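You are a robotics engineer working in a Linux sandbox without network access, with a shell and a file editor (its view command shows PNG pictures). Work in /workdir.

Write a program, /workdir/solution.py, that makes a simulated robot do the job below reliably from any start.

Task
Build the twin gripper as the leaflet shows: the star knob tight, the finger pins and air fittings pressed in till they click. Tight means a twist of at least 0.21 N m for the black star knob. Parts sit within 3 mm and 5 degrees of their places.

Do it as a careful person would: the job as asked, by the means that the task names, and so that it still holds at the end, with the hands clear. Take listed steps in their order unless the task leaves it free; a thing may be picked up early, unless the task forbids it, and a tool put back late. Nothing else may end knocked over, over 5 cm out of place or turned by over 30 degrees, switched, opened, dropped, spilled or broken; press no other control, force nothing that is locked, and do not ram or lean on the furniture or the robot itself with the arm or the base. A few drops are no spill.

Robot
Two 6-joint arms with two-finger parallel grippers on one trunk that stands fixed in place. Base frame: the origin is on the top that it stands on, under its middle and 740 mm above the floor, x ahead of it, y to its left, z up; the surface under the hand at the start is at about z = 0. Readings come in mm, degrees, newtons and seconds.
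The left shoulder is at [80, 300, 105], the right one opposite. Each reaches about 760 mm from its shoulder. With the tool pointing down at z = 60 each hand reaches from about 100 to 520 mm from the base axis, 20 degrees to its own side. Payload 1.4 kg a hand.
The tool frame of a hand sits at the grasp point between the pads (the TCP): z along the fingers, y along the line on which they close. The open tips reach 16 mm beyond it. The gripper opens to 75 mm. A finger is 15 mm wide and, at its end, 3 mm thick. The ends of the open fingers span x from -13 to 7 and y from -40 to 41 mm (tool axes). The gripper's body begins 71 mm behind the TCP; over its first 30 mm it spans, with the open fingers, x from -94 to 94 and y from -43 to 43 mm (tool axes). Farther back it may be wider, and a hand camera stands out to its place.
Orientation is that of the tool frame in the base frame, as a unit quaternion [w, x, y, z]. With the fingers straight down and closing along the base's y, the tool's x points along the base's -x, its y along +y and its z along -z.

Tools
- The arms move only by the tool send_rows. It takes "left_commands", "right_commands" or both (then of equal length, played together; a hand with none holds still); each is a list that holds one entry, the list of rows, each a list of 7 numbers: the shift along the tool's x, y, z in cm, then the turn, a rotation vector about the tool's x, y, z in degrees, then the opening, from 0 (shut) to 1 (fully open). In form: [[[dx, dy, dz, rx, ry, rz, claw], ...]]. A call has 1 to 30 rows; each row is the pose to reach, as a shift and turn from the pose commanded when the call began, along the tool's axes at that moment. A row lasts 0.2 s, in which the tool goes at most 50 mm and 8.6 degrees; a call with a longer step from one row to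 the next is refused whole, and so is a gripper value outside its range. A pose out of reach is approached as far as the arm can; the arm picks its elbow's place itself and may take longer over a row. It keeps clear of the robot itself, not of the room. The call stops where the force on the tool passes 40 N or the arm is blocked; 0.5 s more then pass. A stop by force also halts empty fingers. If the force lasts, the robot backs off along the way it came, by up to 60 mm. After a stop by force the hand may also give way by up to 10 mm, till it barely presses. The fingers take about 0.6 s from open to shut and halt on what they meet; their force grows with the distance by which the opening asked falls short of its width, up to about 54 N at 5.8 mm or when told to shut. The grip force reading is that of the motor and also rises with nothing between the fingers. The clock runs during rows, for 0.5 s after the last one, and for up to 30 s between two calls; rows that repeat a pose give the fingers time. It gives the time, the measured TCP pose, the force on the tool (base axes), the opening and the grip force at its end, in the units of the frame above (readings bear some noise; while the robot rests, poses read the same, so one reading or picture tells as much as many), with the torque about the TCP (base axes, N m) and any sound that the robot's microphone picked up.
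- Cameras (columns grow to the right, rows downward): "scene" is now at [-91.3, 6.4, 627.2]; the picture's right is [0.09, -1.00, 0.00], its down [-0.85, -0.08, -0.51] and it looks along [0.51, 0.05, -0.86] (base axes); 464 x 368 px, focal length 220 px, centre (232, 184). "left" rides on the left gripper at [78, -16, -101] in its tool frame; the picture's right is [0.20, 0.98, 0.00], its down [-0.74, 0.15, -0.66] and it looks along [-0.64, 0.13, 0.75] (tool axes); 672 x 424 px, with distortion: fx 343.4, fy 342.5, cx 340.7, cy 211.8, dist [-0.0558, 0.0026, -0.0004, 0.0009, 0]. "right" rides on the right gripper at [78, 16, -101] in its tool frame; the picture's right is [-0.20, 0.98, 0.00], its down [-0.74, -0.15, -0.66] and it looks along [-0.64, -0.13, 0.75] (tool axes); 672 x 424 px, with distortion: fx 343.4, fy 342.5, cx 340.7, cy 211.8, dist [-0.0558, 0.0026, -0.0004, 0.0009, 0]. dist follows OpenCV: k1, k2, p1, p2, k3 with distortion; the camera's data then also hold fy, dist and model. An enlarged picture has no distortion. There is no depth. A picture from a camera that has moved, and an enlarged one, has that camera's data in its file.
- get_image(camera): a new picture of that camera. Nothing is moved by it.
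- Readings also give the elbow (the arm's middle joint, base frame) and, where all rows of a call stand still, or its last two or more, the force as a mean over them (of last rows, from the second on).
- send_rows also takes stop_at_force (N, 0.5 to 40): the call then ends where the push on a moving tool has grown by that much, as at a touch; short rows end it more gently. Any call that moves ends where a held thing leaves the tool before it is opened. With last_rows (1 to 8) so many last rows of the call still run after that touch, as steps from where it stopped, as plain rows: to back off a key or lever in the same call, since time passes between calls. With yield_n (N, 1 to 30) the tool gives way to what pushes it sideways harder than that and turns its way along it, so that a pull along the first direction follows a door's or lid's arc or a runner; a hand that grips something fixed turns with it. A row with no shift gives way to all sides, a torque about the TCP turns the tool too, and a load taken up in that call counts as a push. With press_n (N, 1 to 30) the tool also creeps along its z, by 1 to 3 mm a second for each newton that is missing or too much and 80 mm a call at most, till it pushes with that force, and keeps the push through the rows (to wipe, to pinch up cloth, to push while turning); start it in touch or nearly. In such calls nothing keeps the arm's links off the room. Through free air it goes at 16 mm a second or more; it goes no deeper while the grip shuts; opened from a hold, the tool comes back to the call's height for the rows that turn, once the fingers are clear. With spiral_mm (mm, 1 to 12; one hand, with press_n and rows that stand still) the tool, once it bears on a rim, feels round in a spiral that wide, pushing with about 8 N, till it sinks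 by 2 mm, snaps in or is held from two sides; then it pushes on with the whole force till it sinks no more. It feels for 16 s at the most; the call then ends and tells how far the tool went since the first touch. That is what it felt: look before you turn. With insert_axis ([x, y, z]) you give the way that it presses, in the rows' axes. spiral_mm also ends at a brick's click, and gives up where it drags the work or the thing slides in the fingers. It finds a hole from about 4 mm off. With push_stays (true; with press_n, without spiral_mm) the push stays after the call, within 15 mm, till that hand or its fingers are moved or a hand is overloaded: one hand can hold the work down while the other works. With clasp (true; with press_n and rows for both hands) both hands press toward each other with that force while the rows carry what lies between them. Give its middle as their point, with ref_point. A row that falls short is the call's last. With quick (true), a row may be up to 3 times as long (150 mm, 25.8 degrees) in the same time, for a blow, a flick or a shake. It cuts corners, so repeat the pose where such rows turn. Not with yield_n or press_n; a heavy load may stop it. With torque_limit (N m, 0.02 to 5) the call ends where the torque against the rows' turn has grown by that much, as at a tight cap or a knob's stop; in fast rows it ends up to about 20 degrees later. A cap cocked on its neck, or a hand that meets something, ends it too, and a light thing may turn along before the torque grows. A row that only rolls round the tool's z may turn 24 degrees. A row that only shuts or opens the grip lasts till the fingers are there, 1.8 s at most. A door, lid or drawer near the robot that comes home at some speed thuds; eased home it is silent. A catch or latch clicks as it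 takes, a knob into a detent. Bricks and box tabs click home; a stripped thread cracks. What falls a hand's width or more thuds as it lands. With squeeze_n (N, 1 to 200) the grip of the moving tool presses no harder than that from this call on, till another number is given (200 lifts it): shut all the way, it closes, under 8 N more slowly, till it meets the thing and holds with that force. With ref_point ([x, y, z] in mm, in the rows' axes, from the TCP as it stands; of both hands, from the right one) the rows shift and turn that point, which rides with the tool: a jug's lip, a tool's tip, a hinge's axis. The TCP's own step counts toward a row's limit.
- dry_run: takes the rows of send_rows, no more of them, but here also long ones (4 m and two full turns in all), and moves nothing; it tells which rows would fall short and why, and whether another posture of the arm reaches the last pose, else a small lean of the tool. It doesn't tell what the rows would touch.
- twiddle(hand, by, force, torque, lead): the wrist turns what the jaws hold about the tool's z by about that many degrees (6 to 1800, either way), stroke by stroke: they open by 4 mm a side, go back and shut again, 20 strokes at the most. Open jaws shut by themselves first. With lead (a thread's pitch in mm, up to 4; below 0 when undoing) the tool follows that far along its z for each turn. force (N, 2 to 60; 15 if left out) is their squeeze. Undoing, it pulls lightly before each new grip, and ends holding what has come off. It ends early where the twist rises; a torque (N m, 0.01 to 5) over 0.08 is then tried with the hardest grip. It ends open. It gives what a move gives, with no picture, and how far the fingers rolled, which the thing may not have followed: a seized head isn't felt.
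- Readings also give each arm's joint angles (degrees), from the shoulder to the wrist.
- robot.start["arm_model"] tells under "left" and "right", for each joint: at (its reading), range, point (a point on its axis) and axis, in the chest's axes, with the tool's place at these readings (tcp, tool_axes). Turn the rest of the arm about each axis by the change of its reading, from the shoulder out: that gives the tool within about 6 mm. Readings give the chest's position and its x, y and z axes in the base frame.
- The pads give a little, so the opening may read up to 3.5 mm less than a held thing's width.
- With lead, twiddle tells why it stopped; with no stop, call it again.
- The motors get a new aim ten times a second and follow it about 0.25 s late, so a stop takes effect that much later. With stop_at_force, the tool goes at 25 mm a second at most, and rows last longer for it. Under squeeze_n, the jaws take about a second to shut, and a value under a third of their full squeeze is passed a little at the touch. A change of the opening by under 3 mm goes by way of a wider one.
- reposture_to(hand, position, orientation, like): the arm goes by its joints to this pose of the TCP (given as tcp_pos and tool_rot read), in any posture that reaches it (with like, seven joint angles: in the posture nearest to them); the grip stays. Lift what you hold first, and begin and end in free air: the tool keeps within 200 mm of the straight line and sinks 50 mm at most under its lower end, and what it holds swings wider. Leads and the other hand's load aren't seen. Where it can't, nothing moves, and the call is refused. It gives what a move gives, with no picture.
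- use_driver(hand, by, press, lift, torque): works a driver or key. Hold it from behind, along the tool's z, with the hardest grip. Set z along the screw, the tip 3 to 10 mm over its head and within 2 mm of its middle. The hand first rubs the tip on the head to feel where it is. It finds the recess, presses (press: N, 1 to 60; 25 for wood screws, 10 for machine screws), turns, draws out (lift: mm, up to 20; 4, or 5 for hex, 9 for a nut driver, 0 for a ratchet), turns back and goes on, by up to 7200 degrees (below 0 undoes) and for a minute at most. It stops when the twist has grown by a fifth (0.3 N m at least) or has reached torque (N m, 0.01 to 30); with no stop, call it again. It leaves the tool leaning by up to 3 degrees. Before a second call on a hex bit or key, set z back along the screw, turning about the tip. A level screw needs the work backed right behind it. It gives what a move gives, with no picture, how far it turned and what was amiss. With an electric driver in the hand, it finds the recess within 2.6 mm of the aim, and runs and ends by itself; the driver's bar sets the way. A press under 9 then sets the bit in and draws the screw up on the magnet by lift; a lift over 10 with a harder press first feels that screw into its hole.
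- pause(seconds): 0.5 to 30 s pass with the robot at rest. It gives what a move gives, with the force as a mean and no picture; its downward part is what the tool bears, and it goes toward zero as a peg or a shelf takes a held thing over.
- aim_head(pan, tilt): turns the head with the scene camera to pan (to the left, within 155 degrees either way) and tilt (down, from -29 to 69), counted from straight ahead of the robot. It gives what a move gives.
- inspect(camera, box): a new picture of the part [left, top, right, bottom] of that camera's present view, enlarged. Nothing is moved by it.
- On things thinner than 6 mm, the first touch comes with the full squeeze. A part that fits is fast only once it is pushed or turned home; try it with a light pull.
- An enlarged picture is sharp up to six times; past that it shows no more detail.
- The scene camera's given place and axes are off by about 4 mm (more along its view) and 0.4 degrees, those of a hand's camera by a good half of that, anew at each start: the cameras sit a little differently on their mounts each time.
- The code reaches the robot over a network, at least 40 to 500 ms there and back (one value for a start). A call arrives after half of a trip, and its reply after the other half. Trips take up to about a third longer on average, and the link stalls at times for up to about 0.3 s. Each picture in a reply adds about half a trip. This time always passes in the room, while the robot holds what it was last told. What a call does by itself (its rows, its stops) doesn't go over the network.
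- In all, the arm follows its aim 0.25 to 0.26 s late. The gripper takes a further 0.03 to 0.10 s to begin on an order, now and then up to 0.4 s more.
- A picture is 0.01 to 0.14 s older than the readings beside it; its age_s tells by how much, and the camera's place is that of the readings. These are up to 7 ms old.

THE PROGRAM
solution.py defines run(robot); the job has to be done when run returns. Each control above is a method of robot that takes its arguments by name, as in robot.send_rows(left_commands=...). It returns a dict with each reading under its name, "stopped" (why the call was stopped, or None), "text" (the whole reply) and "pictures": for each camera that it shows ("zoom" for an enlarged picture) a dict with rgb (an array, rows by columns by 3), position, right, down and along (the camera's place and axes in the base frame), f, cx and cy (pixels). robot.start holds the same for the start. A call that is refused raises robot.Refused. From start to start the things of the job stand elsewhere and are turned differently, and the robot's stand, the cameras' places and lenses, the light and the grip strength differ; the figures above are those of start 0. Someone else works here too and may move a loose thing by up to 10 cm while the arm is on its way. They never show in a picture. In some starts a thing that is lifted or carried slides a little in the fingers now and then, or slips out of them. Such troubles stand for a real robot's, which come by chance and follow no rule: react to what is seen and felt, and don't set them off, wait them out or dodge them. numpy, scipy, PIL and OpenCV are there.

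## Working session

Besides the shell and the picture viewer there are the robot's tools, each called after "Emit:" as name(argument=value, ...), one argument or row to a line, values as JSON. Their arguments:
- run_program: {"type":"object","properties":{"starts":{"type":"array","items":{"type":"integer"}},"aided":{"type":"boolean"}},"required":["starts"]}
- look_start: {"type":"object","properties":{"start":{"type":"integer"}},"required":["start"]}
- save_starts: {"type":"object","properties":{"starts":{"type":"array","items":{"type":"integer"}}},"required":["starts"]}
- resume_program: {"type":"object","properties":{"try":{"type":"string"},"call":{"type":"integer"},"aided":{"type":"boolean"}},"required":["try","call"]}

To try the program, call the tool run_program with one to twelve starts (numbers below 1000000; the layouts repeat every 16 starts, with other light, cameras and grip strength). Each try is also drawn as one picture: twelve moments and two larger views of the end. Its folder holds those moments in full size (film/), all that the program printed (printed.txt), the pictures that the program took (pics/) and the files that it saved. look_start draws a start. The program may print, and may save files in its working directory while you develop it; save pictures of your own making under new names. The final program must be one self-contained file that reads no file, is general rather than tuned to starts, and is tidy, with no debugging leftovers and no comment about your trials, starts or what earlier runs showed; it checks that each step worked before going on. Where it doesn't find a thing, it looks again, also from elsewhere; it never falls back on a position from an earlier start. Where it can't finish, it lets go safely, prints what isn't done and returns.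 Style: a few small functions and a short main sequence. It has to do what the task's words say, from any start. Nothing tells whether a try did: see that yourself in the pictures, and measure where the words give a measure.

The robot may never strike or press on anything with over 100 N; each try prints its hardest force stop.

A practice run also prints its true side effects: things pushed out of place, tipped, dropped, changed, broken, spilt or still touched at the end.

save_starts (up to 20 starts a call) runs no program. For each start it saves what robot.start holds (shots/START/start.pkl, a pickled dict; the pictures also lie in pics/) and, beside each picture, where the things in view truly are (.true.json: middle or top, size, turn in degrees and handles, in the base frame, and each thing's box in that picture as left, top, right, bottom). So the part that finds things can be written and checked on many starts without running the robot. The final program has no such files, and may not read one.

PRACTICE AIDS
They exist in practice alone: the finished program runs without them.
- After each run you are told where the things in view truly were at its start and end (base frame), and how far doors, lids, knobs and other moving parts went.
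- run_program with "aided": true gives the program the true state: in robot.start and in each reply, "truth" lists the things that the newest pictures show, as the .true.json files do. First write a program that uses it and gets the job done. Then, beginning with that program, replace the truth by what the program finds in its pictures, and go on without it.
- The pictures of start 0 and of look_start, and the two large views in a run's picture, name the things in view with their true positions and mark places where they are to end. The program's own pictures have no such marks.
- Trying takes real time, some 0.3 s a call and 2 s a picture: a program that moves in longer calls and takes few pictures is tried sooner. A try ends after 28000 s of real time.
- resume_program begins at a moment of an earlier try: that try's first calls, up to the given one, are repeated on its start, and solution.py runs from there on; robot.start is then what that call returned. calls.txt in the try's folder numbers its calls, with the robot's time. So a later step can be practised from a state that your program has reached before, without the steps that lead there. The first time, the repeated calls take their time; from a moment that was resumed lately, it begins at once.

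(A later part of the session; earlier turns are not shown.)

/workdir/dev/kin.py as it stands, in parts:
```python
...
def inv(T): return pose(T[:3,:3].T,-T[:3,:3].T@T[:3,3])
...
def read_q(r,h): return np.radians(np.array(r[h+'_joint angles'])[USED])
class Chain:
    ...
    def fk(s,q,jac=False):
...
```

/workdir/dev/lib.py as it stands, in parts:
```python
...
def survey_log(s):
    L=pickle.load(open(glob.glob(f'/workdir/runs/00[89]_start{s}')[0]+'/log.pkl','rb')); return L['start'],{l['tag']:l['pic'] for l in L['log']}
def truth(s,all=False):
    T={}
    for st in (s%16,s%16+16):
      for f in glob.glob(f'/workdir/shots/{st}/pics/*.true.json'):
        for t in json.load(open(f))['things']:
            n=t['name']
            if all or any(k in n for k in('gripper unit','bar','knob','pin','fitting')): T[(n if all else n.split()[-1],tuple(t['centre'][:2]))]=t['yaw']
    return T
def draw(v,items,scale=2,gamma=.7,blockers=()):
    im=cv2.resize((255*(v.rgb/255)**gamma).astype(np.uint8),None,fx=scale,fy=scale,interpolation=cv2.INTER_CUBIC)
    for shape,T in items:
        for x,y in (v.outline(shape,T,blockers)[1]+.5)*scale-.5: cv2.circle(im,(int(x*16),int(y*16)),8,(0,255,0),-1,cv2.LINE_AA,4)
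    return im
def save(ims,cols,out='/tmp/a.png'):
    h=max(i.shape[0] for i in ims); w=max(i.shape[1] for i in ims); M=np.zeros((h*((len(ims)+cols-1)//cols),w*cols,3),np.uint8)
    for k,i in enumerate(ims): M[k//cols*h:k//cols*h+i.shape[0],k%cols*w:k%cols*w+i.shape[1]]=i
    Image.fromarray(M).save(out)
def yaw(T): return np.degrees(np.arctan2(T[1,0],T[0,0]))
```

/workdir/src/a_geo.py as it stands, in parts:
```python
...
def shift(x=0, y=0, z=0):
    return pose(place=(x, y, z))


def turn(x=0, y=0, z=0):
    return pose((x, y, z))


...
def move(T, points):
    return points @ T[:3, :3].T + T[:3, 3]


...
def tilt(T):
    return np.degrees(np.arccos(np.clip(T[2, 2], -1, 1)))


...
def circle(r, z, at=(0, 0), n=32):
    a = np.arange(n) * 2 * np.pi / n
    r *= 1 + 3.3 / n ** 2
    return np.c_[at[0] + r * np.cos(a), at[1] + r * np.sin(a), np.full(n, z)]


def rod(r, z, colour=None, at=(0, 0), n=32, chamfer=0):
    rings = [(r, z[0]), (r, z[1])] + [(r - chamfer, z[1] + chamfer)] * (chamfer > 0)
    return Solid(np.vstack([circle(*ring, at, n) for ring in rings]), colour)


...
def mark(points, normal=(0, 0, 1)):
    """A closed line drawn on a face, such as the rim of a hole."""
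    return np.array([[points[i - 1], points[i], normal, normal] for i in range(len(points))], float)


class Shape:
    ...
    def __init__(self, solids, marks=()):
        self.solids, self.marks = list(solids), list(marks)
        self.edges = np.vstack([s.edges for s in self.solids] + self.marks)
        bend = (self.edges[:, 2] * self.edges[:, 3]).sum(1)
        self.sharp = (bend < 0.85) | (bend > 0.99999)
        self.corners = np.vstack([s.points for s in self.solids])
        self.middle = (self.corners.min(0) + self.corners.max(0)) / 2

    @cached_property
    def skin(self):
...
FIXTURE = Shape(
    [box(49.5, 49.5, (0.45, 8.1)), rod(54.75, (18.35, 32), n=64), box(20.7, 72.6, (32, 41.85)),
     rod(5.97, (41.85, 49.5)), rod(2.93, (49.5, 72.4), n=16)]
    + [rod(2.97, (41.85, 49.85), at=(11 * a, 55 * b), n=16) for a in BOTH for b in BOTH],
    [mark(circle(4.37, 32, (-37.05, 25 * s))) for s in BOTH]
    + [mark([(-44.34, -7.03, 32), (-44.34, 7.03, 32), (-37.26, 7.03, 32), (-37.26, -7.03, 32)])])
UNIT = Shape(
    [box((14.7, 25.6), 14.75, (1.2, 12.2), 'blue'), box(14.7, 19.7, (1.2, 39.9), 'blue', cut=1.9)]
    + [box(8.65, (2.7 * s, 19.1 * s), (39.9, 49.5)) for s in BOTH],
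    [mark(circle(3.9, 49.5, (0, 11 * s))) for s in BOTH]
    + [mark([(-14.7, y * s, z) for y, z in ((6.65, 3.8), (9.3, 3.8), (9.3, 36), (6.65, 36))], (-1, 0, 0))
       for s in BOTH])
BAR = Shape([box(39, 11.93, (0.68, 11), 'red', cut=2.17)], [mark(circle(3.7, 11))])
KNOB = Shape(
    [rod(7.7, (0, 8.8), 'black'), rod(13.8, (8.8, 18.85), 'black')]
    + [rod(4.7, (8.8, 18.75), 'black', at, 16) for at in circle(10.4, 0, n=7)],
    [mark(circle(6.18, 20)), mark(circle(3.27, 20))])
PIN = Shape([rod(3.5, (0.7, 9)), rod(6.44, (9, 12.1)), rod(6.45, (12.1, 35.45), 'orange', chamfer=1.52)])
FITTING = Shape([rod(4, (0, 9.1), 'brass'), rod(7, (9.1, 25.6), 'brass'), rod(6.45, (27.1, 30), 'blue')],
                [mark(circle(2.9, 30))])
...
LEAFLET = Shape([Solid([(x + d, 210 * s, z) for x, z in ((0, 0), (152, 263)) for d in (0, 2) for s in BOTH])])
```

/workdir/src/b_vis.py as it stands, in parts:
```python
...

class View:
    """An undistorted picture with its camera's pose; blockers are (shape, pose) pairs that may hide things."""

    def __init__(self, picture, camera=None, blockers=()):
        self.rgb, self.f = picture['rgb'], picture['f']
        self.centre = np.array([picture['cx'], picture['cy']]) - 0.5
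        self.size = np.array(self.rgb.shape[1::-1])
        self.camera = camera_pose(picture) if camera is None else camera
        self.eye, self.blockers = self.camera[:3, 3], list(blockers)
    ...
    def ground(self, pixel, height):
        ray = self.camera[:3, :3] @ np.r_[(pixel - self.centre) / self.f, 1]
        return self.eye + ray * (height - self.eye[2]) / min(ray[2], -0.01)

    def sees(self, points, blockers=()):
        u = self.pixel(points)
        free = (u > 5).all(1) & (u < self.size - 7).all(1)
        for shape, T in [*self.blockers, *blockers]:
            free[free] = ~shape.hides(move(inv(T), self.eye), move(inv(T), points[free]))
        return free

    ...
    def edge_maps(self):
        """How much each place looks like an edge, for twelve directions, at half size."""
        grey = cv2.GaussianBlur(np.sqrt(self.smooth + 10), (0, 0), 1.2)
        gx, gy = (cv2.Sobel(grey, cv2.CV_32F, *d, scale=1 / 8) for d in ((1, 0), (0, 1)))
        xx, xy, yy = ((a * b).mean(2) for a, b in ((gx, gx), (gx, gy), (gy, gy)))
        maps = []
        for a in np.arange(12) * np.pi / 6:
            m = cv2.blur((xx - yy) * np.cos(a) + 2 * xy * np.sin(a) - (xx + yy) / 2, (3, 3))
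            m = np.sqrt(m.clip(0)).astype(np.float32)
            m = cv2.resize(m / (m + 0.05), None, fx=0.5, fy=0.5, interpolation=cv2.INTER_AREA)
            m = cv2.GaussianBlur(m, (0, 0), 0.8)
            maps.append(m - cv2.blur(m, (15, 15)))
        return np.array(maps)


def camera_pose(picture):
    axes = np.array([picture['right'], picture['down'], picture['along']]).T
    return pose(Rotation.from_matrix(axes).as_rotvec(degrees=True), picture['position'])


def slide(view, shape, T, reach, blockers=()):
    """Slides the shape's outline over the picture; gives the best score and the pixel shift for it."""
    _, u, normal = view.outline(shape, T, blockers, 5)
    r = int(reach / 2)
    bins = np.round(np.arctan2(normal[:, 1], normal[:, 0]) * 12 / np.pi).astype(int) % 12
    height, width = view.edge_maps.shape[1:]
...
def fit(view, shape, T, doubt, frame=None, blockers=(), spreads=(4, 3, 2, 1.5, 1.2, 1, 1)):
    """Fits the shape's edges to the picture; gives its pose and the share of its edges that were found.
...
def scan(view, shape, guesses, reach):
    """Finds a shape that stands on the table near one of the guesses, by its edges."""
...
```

```bash
cd /workdir && cat >> src/a_geo.py <<'E'


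@dataclass(eq=False)
class Kind:
    name: str
    shape: Shape
    count: int
    period: float       # the turn about its axis after which it looks the same; 0 if it is round
    grips: tuple        # (turn about its axis, height of the TCP, width between the pads)
    lying: tuple = ()   # its poses on the table when it has fallen over


UNITS = Kind('gripper unit', UNIT, 2, 360, ((90, 37, 29.4), (270, 37, 29.4), (0, 45, 39.4), (180, 45, 39.4)))
BARS = Kind('clamp bar', BAR, 1, 180, ((0, 18.5, 23.9), (180, 18.5, 23.9)))
KNOBS = Kind('star knob', KNOB, 1, 360 / 7, ((0, 22, 30),))
PINS = Kind('finger pin', PIN, 4, 0, ((0, 33, 12.9),), (shift(z=6.45) @ turn(y=90),))
FITTINGS = Kind('air fitting', FITTING, 2, 0, ((0, 28, 14),), (shift(z=7) @ turn(y=90),))
KINDS = UNITS, BARS, KNOBS, PINS, FITTINGS
E
python3 - <<'E'
s=open('/workdir/src/b_vis.py').read()
s=s.replace('''        return np.array(maps)

''','''        return np.array(maps)

    @cached_property
    def colours(self):
        """How much each pixel has of each of the parts' colours, with the table taken for grey."""
        balanced = self.smooth / np.median(self.smooth[self.smooth.max(2) > 0.7 * self.smooth.mean()], 0)
        hue, strength, light = cv2.split(cv2.cvtColor(balanced.astype(np.float32), cv2.COLOR_RGB2HSV))
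        masks = {name: np.clip((strength - 0.22) / 0.15, 0, 1) * ((hue - low) % 360 < high - low)
                 for name, (low, high) in HUES.items()}
        masks['black'] = np.clip((0.8 - light) / 0.3, 0, 1) * (1 - masks['blue']) * (1 - masks['red'])
        return masks

''',1)
s=s.replace('''class View:''','''HUES = dict(red=(-15, 8), orange=(8, 27), brass=(27, 46), blue=(205, 250))


class View:''',1)
s+='''

def likeness(view, shape, T, reach=0):
    """Matches the shape's colours with the picture; gives the best score and the pose shifted to it."""
    middle = move(T, shape.middle)
    scale = 1.2 * norm(middle - view.eye) / view.f
    u = view.pixel(move(T, shape.corners))
    corner, size = u.min(0) - 5 / scale, (np.ptp(u, axis=0) * scale + 11).clip(1, 250).astype(int)

    def paint(canvas, solid, at, value):
        hull = cv2.convexHull(((view.pixel(move(at, solid.points)) - corner) * scale).astype(np.float32))
        cv2.fillConvexPoly(canvas, (hull * 16).clip(-3e5, 3e5).astype(np.int32), value, shift=4)

    known = np.ones(size[::-1], np.uint8)
    for other, at in view.blockers:
        for solid in other.solids:
            if norm(move(at, solid.points.mean(0)) - view.eye) < norm(middle - view.eye):
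                paint(known, solid, at, 0)
    labels = np.zeros_like(known)
    for i, solid in enumerate(shape.solids):
        paint(labels, solid, T, i + 1)
    around, scores = cv2.dilate(labels, np.ones((9, 9))) > 0, []
    crop = np.c_[np.eye(2) * scale, reach - corner * scale]
    for colour in {s.colour for s in shape.solids} - {None}:
        whole = np.isin(labels, [i + 1 for i, s in enumerate(shape.solids) if s.colour == colour])
        inside, outside = known * (cv2.erode(whole.astype(np.uint8), np.ones((2, 2))) > 0), known * (around & ~whole)
        template = inside / max(inside.sum(), 0.3 * whole.sum(), 1) - outside / max(outside.sum(), 1)
        seen = cv2.warpAffine(view.colours[colour], crop, tuple(int(s) + 2 * reach for s in size))
        scores.append(cv2.matchTemplate(seen, template.astype(np.float32), cv2.TM_CCORR))
    score = np.mean(scores, 0)
    y, x = np.unravel_index(score.argmax(), score.shape)
    step = (np.array([x, y]) - reach) / scale
    return score.max(), shift(*view.ground(view.pixel(middle) + step, middle[2]) - middle) @ T


def resting_poses(kind):
    """The ways in which such a part may rest on the table, with its middle over the origin."""
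    angles = np.linspace(0, kind.period, int(kind.period / 12) or 1, endpoint=False)
    poses = [turn(z=a) for a in angles] + [turn(z=a) @ T for T in kind.lying for a in range(0, 360, 20)]
    return [shift(*-move(T, kind.shape.middle)[:2]) @ T for T in poses]


def recognise(view, kind, pixel):
    """The best (score, pose) for a part of this kind that shows at the pixel."""
    shape, guesses = kind.shape, []
    for T in resting_poses(kind):
        spot = view.ground(pixel, move(T, shape.middle)[2])
        guesses.append(likeness(view, shape, shift(*spot[:2]) @ T, 14))
    results = [(0, guesses[0][1])]
    for score, T in sorted(guesses, key=lambda g: -g[0])[:5]:
        if score > 0.35:
            T, found = fit(view, shape, T, (0.7, 0.7, 10, 5, 5, 2))
            results.append((0.7 * likeness(view, shape, T, 1)[0] + 0.3 * found, T))
    return max(results, key=lambda r: r[0])


def detect(view, kind, wanted):
    """All (score, pose) of loose parts of this kind in the picture whose places are wanted."""
    mask = (view.colours[kind.shape.solids[-1].colour or 'blue'] > 0.6).astype(np.uint8)
    _, _, stats, centres = cv2.connectedComponentsWithStats(cv2.morphologyEx(mask, cv2.MORPH_OPEN, np.ones((2, 2))))
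    results = []
    for area, pixel in zip(stats[1:, cv2.CC_STAT_AREA], centres[1:]):
        spot = view.ground(pixel, kind.shape.middle[2])
        area = area * (norm(spot - view.eye) / view.f) ** 2 / np.ptp(kind.shape.corners, axis=0).prod() ** (2 / 3)
        if 0.08 < area < 5 and wanted(spot):
            results.append(recognise(view, kind, pixel))
    return [r for r in results if r[0] > 0.4]
'''
open('/workdir/src/b_vis.py','w').write(s)
E
cat > dev/t5.py <<'E'
exec(open('/workdir/dev/lib.py').read())
FX=pickle.load(open('/workdir/dev/fix16.pkl','rb'))
ims=[]
for s in range(16):
    st,P=survey_log(s); F=FX[s]; t=time.time(); F0=shift(F[0,3],F[1,3]); tr=truth(s)
    V=lambda p,b=():View(p,shift(z=-F[2,3])@camera_pose(p),b)
    LF,q=scan(V(P['all']),LEAFLET,[shift(x,y)@turn(z=a) for x in(370,430,490) for y in range(-200,300,50) for a in(-6,0,6)],12)
    VS=[V(P[f't{i}'],[(FIXTURE,F0),(LEAFLET,LF)]) for i in range(6)]
    line=[]
    for k in KINDS:
        R=sorted([r for v in VS for r in detect(v,k,lambda p:v.sees(p[None])[0] and 0<p[0]<560)],key=lambda r:-r[0]); K=[]
        for sc,T in R:
            if all(norm(T[:3,3]-U[:3,3])>12 for _,U in K): K.append((sc,T))
        for i,(sc,T) in enumerate(K):
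            m=move(T,k.shape.middle); c=[(norm(m[:2]-xy),a) for (n,xy),a in tr.items() if n==k.name.split()[-1] and norm(m[:2]-xy)<16]
            e=''
            if c and k.period>100: e=f'{(yaw(T)-c[0][1]+k.period/2)%k.period-k.period/2:+.0f}'
            line.append(f"{'' if i else k.name.split()[-1][:3]+':'}{'!' if i>=k.count else ''}{sc*100:.0f}{'L' if tilt(T)>30 else ''}"+(e if c else f'({m[0]:.0f},{m[1]:.0f})' if sc<.7 or i>=k.count else ''))
    print(s,' '.join(line),round(time.time()-t,1))
E
python3 dev/t5.py
```

```text
0 uni:84+0 83+0 bar:96+0 !47(343,-524) !44(342,-510) kno:70 !60(347,-445) !58(522,-506) !42(313,-420) pin:92 91 91 88 fit:80 79 !42(250,303) 4.7
1 uni:85-1 85+0 !44(338,228) bar:55(345,502) kno:73 !62(297,-342) !56(192,202) !55(188,-395) !52(473,-401) !41(259,-322) pin:92 92 90 87 fit:85 84 !42L(297,381) 4.8
2 uni:86+0 80 bar:97-1 !47(332,-522) !45(335,-504) kno:75 !59(340,-441) !55(516,-505) !41(305,-417) pin:92 91 91 91 fit:85 84 !50(175,337) !49L(179,357) !45L(187,364) !42L(176,392) 3.2
3 uni:84-0 75+178 bar:95-0 kno:65 !61(512,-558) !58(330,-29) !57(336,-494) !44(414,-60) !41(303,-468) pin:91 91 91 87 fit:85 84 3.5
4 uni:88+1 85+1 bar:96+1 kno:63 !54(237,-66) !46(290,47) !43(322,-501) !41(261,467) pin:94 93 91 90 fit:81 74 2.7
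5 uni:84+0 84+1 bar:97-0 !67(371,212) !44(337,-505) kno:62 !60(341,-443) !57(517,-505) !42(307,-420) pin:93 91 90 89 fit:85 81 !46L(240,394) !45L(262,376) 3.4
6 uni:88+0 85-0 bar:93-0 !48(340,-506) kno:69 !63(345,-448) !54(520,-515) !43(405,-25) pin:93 93 89 89 fit:78 76 !50L(193,-23) 2.8
7 uni:87-1 84-1 bar:95-0 kno:58 !40(406,489) pin:93 92 92 90 fit:86 84 2.6
8 uni:85-0 83+0 bar:95+0 kno:63 !59(188,54) !41(252,-468) pin:94 93 91 90 !53L fit:89 87 !51L(194,181) !46L(205,157) 3.5
9 uni:88+0 86+0 bar:95+0 kno:73 !58(339,-483) !58(514,-548) !46(306,-458) !45(492,364) !44(287,-57) pin:92 92 91 90 fit:82 81 2.7
10 uni:80+0 79-0 bar:96+0 kno:65(345,-397) !64 !54(519,-454) !52(236,-449) !40(308,-375) pin:93 92 90 89 fit:88 87 !45L(125,85) !43L(338,486) 3.7
11 uni:87 87+1 bar:96+0 kno:72 !63(328,-340) !63(221,204) !50(502,-397) !40(207,-401) pin:91 90 89 84 fit:89 86 !49L(120,155) 3.5
12 uni:87+0 86+1 bar:97+0 kno:60(346,-392) !53(523,-455) !48(229,-445) pin:90 89 88 88 fit:89 86 2.8
13 uni:84-0 82+1 bar:96-0 kno:58 !51(234,-60) !47(310,-496) !46(413,602) pin:92 92 88 88L !86(339,39) fit:87 86 2.9
14 uni:88+0 84-0 bar:96-1 kno:67 !50(232,-86) !41(410,495) pin:91 91 90 88 fit:85 78 !51L(137,164) !50L(116,182) 2.6
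15 uni:85-0 84-0 bar:96-0 kno:74 !59(526,-567) !57(347,-502) !43(313,-474) pin:92 91L 89 87 fit:82 78 !44L(272,168) 2.6
```

```bash
cd /workdir && python3 - <<'E'
s=open('/workdir/src/a_geo.py').read()
s=s.replace("""for at in circle(10.4, 0, n=7)],
    [mark(circle(6.18, 20)), mark(circle(3.27, 20))])""","""for at in circle(10.4, 0, n=7)] + [rod(6.18, (19.9, 20), 'brass')],
    [mark(circle(3.27, 20))])""")
s=s.replace("    shape: Shape\n    count","    shape: Shape\n    colour: str\n    count")
for a,c in(('UNIT','blue'),('BAR','red'),('KNOB','black'),('PIN','orange'),('FITTING','brass')): s=s.replace(f"', {a}, ",f"', {a}, '{c}', ")
open('/workdir/src/a_geo.py','w').write(s)
s=open('/workdir/src/b_vis.py').read()
s=s.replace("kind.shape.solids[-1].colour or 'blue'","kind.colour")
s=s.replace("* (1 - masks['blue']) * (1 - masks['red'])","* np.clip((0.6 - strength) / 0.2, 0, 1)")
s=s.replace("+ 0.3 * found, T))","+ 0.3 * found - 0.06 * (tilt(T) > 45), T))")
s=s.replace("    score = np.mean(scores, 0)","    score = (np.mean(scores, 0) + np.min(scores, 0)) / 2")
open('/workdir/src/b_vis.py','w').write(s)
E
python3 dev/t5.py | sed 's/pin:.*fit/ fit/'
```

```text
0 uni:84+0 83+0 bar:96+0 !47(343,-524) !44(342,-510) kno:76  fit:78 77 3.3
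1 uni:85-1 85+0 !44(338,228) bar:55(345,502) kno:72 !44(190,-414)  fit:86 82 4.0
2 uni:86+0 80 bar:97-1 !47(332,-522) !45(335,-504) kno:77  fit:83 83 2.9
3 uni:84-0 75+178 bar:95-0 kno:80  fit:86 82 3.1
4 uni:88+1 85+1 bar:96+1 kno:80  fit:81 74 3.0
5 uni:84+0 84+1 bar:97-0 !67(371,212) !44(337,-505) kno:82 !41(430,101)  fit:82 81 2.9
6 uni:88+0 85-0 bar:93-0 !48(340,-506) kno:69  fit:75 75 2.1
7 uni:87-1 84-1 bar:95-0  fit:84 84 2.7
8 uni:85-0 83+0 bar:95+0 kno:80  fit:90 83 4.1
9 uni:88+0 86+0 bar:95+0 kno:70 !40(284,-59)  fit:81 79 3.6
10 uni:80+0 79-0 bar:96+0 kno:69 !43(249,-467)  fit:88 86 !43L(305,490) 3.6
11 uni:87 87+1 bar:96+0 kno:70  fit:87 81 3.2
12 uni:87+0 86+1 bar:97+0 kno:44(253,-463) !42(240,-459) !40(275,228)  fit:87 85 3.2
13 uni:84-0 82+1 bar:96-0 kno:78  fit:84 84 2.6
14 uni:88+0 84-0 bar:96-1 kno:83  fit:84 76 3.9
15 uni:85-0 84-0 bar:96-0 kno:78  fit:82 76 2.3
```

```bash
cd /workdir && cat > dev/t6.py <<'E'
exec(open('/workdir/dev/lib.py').read())
FX=pickle.load(open('/workdir/dev/fix16.pkl','rb'))
ims=[]
for s in (7,4,6,9,10,11,13,1):
    st,P=survey_log(s); F=FX[s]
    VS=[View(P[f't{i}'],shift(z=-F[2,3])@camera_pose(P[f't{i}'])) for i in range(6)]
    p=[np.r_[k[1],12] for k in truth(s) if k[0]=='knob'][0]
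    v=min(VS,key=lambda v:abs(v.pixel(p)-v.centre).max()); x,y=v.pixel(p).astype(int)
    c=lambda a:cv2.resize(a[max(0,y-30):y+30,max(0,x-30):x+30],(210,210))
    ims.append(np.vstack([c(v.rgb),c((np.dstack([v.colours['brass'],v.colours['black'],0*v.colours['red']])*255).astype(np.uint8))]))
    print(s,[round(r[0],2) for r in detect(v,KNOBS,lambda q:norm(q-p)<30)])
save(ims,8)
E
python3 dev/t6.py
```

```text
Traceback (most recent call last):
  File "/workdir/dev/t6.py", line 10, in <module>
    ims.append(np.vstack([c(v.rgb),c((np.dstack([v.colours['brass'],v.colours['black'],0*v.colours['red']])*255).astype(np.uint8))]))
                          ~^^^^^^^
  File "/workdir/dev/t6.py", line 9, in <lambda>
    c=lambda a:cv2.resize(a[max(0,y-30):y+30,max(0,x-30):x+30],(210,210))
               ~~~~~~~~~~^^^^^^^^^^^^^^^^^^^^^^^^^^^^^^^^^^^^^^^^^^^^^^^^
cv2.error: OpenCV(4.12.0) /io/opencv/modules/imgproc/src/resize.cpp:4208: error: (-215:Assertion failed) !ssize.empty() in function 'resize'
```

View /tmp/a.png

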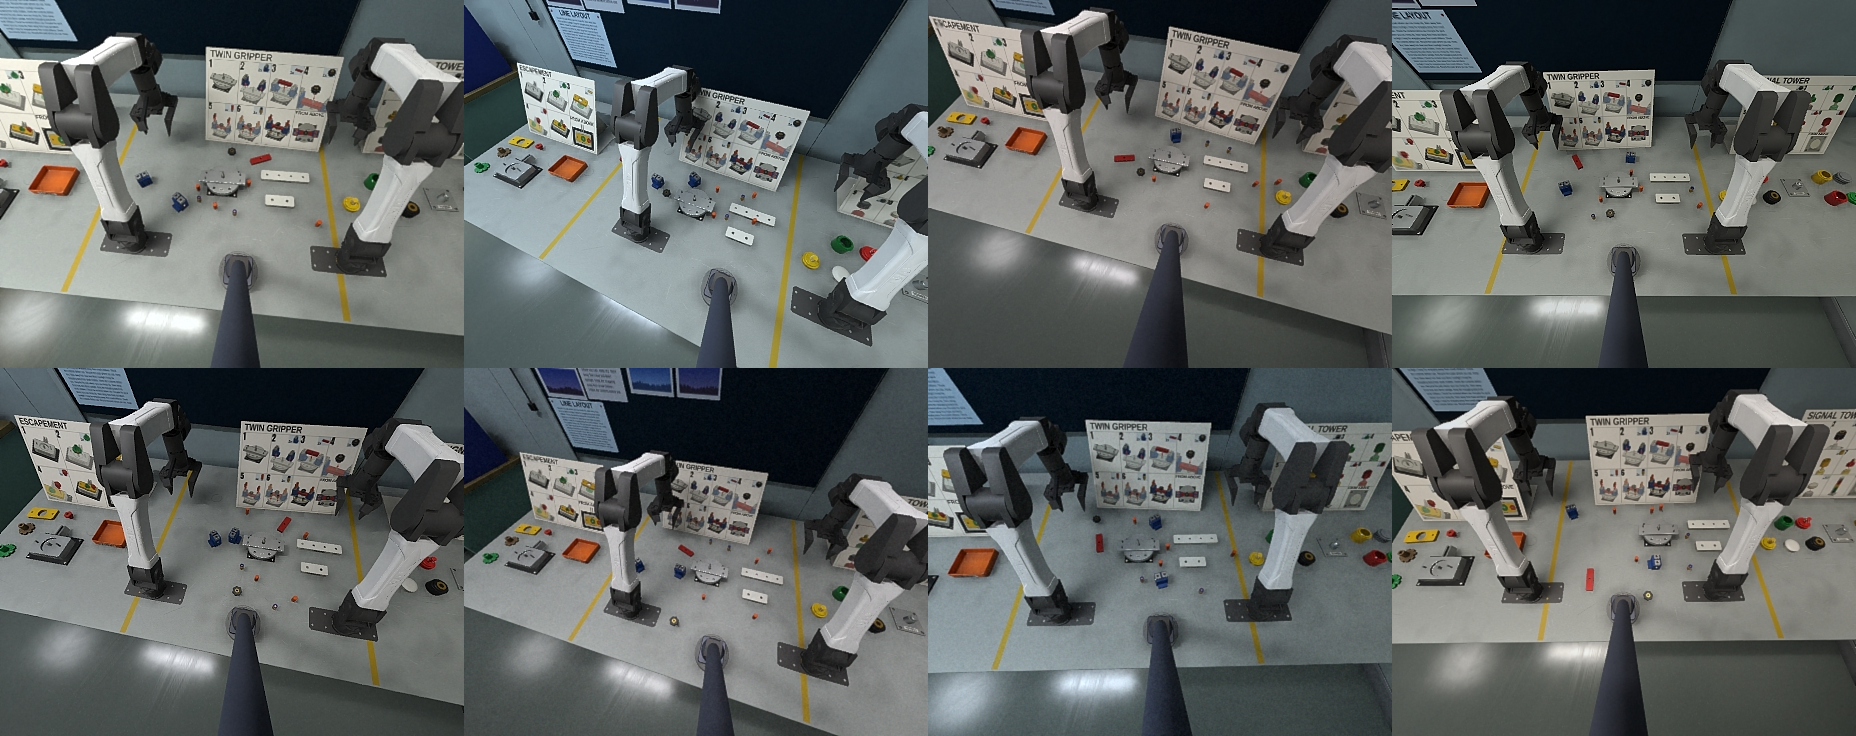

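```bash
cd /workdir && python3 - <<'E'
exec(open('/workdir/dev/lib.py').read())
st,P=survey_log(7)
for i in range(6):
    v=View(P[f't{i}']); print(v.pixel(np.array([44,-81,12.])),v.centre,v.f)
E
```

```text
[ 28.08 272.38] [-58.1  71.7] 642.0
[377.98 271.98] [291.8  71.3] 642.0
[727.72 271.62] [641.6  71.1] 641.5
[ 44.21 518.02] [-58.1 279.8] 762.1
[394.23 517.33] [292.  279.3] 761.5
[744.09 517.04] [641.9 279.1] 761.2
```

```bash
cd /workdir && sed -i 's/v.pixel(p)-v.centre/v.pixel(p)-v.size\/2/' dev/t6.py && python3 dev/t6.py
```

```text
7 []
4 [np.float64(0.8)]
6 [np.float64(0.66)]
9 [np.float64(0.7)]
10 [np.float64(0.69)]
11 [np.float64(0.67)]
13 [np.float64(0.78)]
1 [np.float64(0.7)]
```

View /tmp/a.png

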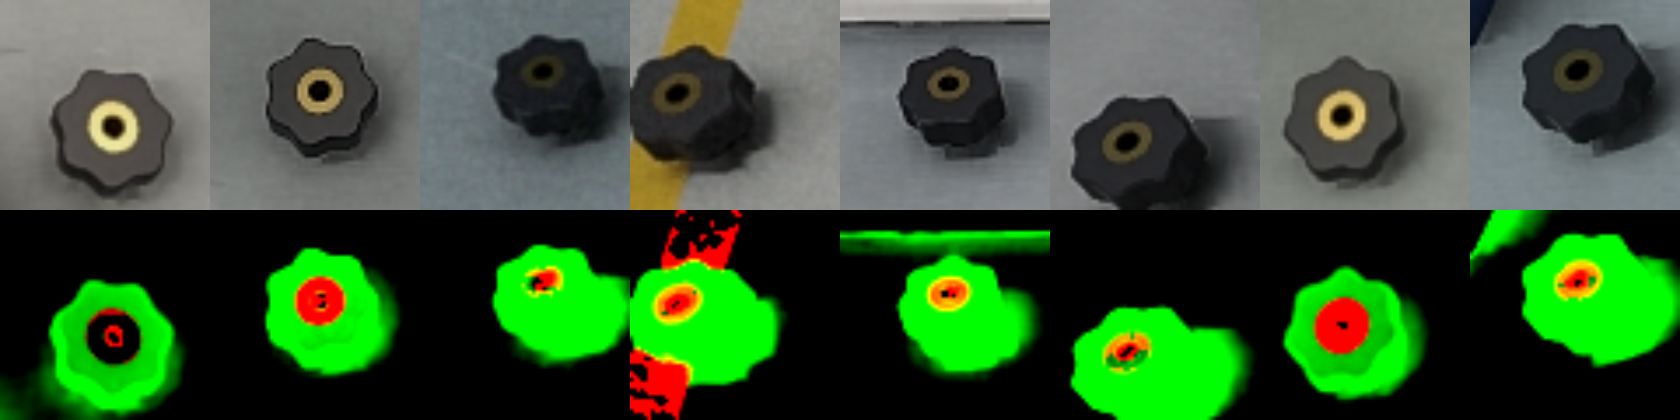

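```bash
cd /workdir && python3 - <<'E'
s=open('/workdir/src/a_geo.py').read()
s=s.replace("rod(6.18, (19.9, 20), 'brass')","rod(6.18, (19.9, 20), 'gold')")
s=s.replace("    shape: Shape\n    colour: str\n    count","    shape: Shape\n    count")
for a,c in(('UNIT','blue'),('BAR','red'),('KNOB','black'),('PIN','orange'),('FITTING','brass')): s=s.replace(f"', {a}, '{c}', ",f"', {a}, ")
s=s.replace("        self.middle = (self.corners.min(0) + self.corners.max(0)) / 2\n","        self.middle = (self.corners.min(0) + self.corners.max(0)) / 2\n        self.colours = sorted({s.colour for s in self.solids} - {None})\n")
open('/workdir/src/a_geo.py','w').write(s)
s=open('/workdir/src/b_vis.py').read()
s=s.replace("HUES = dict(red=(-15, 8), orange=(8, 27), brass=(27, 46), blue=(205, 250))","""COLOURS = dict(red=(-15, 8, 0.3, 2), orange=(8, 27, 0.3, 2), blue=(205, 250, 0.28, 2),    # hue and strength ranges
               brass=(27, 52, 0.22, 0.74), gold=(22, 78, 0.17, 0.74))""")
s=s.replace("""        masks = {name: np.clip((strength - 0.22) / 0.15, 0, 1) * ((hue - low) % 360 < high - low)
                 for name, (low, high) in HUES.items()}""","""        masks = {name: np.clip(0.5 + np.minimum(strength - pale, vivid - strength) / 0.1, 0, 1)
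                 * ((hue - low) % 360 < high - low) for name, (low, high, pale, vivid) in COLOURS.items()}""")
s=s.replace("{s.colour for s in shape.solids} - {None}:","shape.colours:")
a=s.index("def detect(")
s=s[:a]+'''def detect(view, kind, wanted):
    """All (score, pose) of loose parts of this kind in the picture whose places are wanted."""
    shape, results = kind.shape, []
    for colour in shape.colours:
        mask = cv2.morphologyEx((view.colours[colour] > 0.6).astype(np.uint8), cv2.MORPH_OPEN, np.ones((2, 2)))
        _, _, stats, centres = cv2.connectedComponentsWithStats(mask)
        for area, pixel in zip(stats[1:, cv2.CC_STAT_AREA], centres[1:]):
            spot = view.ground(pixel, shape.middle[2])
            size = area * (norm(spot - view.eye) / view.f) ** 2 / np.ptp(shape.corners, axis=0).prod() ** (2 / 3)
            fresh = all(score < 0.7 or norm(spot - move(T, shape.middle)) > 15 for score, T in results)
            if 0.05 < size < 4 and fresh and wanted(spot):
                results.append(recognise(view, kind, pixel))
    return [r for r in results if r[0] > 0.4]
'''
open('/workdir/src/b_vis.py','w').write(s)
E
python3 dev/t5.py | sed 's/bar:.*kno/ kno/; s/pin:.*fit/ fit/'
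cat > dev/t7.py <<'E'
exec(open('/workdir/dev/lib.py').read())
import sys; sys.path.insert(0,'/workdir/dev'); import kin
L=pickle.load(open('/workdir/runs/006_start0/log.pkl','rb')); start=L['start']; D={l['tag']:l for l in L['log']}
CAL={'left':([0.98,.04,-.22,-2.7,1.06,-.53],[-.66,-.18,1.23]),'right':([-.6,.1,.34,-.94,1.44,2.14],[1.33,-2.46,-5.45])}
def cam(l):
    h=l['hand'];C=kin.Chain(start,h);q=kin.read_q(l['read'],h)
    return shift(281,70.2)@turn(z=1.3)@shift(-290.1,-67.4)@C.fk(q+np.radians(CAL[h][0]))@inv(C.fk(q))@camera_pose(l['pic'])@shift(*CAL[h][1])
for tag,k,xy in(('unitA',UNITS,(265,334)),('unitB',UNITS,(186,198)),('bar',BARS,(389,-52)),('knob',KNOBS,(409,53)),('pin',PINS,(155,-224)),('fit',FITTINGS,(206,138)),('fit',PINS,(244,148))):
    o=[];t=time.time()
    for i in range(6):
        l=D.get(f'{tag}{i}')
        if not l: continue
        v=View(l['pic'],cam(l)); R=sorted(detect(v,k,lambda p:norm(p[:2]-xy)<40),key=lambda r:-r[0])
        o.append(' '.join(f"{sc*100:.0f}({move(T,k.shape.middle)[0]:.1f},{move(T,k.shape.middle)[1]:.1f},{T[2,3]:.1f},t{tilt(T):.1f}"+(f",{yaw(T)%k.period:.0f})" if k.period else ')') for sc,T in R[:1]))
    print(tag,' | '.join(o),round(time.time()-t,1))
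E
python3 dev/t7.py
```

```text
0 uni:84+0 83+1  kno:74  fit:81 79 3.6
1 uni:85-1 84+0 !45(338,228)  kno:73 !42(190,-414)  fit:84 83 4.0
2 uni:86+0 81  kno:75  fit:82 80 2.9
3 uni:83-0 75+178  kno:79  fit:84 79 3.7
4 uni:87+1 85+1  kno:78  fit:80 76 4.2
5 uni:84+0 84+1  kno:80  fit:79 76 4.3
6 uni:87+0 85-0  kno:71  fit:77 76 3.1
7 uni:87-1 85-1  kno:76  fit:84 83 3.3
8 uni:84-0 83+0  kno:77  fit:86 85 4.5
9 uni:88+0 86+0  kno:68 !42(286,-57)  fit:81 79 4.3
10 uni:81+0 80+0  kno:71 !41(250,-468)  fit:89 84 3.7
11 uni:87+1 86  kno:75  fit:88 82 3.9
12 uni:87+0 86+1  kno:41(252,-464) !41(240,-459)  fit:86 75 4.1
13 uni:84-0 83+2  kno:76  fit:82 79 4.0
14 uni:88+0 84-0  kno:80  fit:82 77 3.4
15 uni:86-0 84-0  kno:76  fit:82 78 3.7
unitA 85(261.2,337.1,-0.2,t0.9,37) | 59(262.6,336.6,-0.3,t1.0,36) | 71(251.9,329.1,-0.4,t1.2,217) | 73(261.4,335.3,-1.9,t1.8,37) | 73(261.0,336.0,-2.3,t0.4,36) | 56(257.9,330.0,0.4,t2.2,216) 1.7
unitB 81(186.0,198.5,0.5,t0.8,144) | 80(185.5,198.0,-0.0,t1.8,144) | 83(185.8,197.6,-0.5,t1.3,142) | 83(185.8,197.8,-0.5,t1.3,143) | 83(185.7,197.8,-0.4,t1.2,142) | 76(184.9,197.5,0.1,t1.1,143) 1.6
bar 98(391.2,-53.5,-2.6,t1.0,114) | 99(390.2,-50.9,-3.1,t0.5,114) | 98(391.4,-49.7,-3.8,t1.0,114) | 99(388.5,-50.6,-2.9,t0.9,114) | 96(388.4,-51.2,-3.4,t0.6,114) | 97(390.5,-52.0,-3.8,t0.5,114) 1.0
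knob 67(411.0,55.1,-0.1,t0.4,3) | 67(410.0,54.7,0.4,t0.3,3) | 69(410.5,54.6,0.3,t0.4,3) | 76(408.6,53.9,0.8,t0.2,3) 1.7
pin 95(156.4,-225.5,-0.6,t0.8) | 96(155.6,-225.3,-0.7,t1.0) | 96(155.6,-225.3,-0.6,t1.0) | 97(155.6,-225.3,-0.6,t1.0) | 93(157.2,-225.6,0.2,t0.8) | 93(155.4,-225.9,-0.2,t0.5) 1.2
fit 85(205.9,137.0,0.2,t0.4) | 82(206.2,137.4,0.3,t0.5) | 59(206.9,137.2,-0.3,t0.5) | 73(206.0,137.5,-0.3,t0.3) | 83(205.7,137.4,-0.7,t0.6) | 84(205.2,137.1,0.2,t0.3) 1.7
fit  | 92(244.4,148.1,0.8,t0.0) | 95(243.6,149.0,1.1,t0.4) |  | 50(241.1,144.3,-1.2,t0.1) | 91(243.2,147.2,0.5,t0.1) 0.9
```

```bash
cd /workdir && cat >> dev/t7.py <<'E'
ims=[]
for i in(1,2,5):
    l=D[f'unitA{i}']; v=View(l['pic'],cam(l)); T0=shift(261,336.5)@turn(z=36.5); sc,T=likeness(v,UNIT,T0,14); T,q=fit(v,UNIT,T,(0.7, 0.7, 10, 5, 5, 2)); print(sc,q,likeness(v,UNIT,T,1)[0],T[:3,3])
    ims.append(np.vstack([draw(v,[(UNIT,T)],1),(np.dstack([v.colours['blue']]*3)*255).astype(np.uint8)]))
save(ims,3)
E
python3 dev/t7.py | tail -3
```

```text
0.7511013 0.803082191780822 0.7464183 [255.69 333.55  -0.13]
0.8322481 0.7487001733102253 0.8615011 [255.63 332.29  -0.41]
0.73809737 0.27204502814258913 0.7365254 [261.83 333.08  -1.68]
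```

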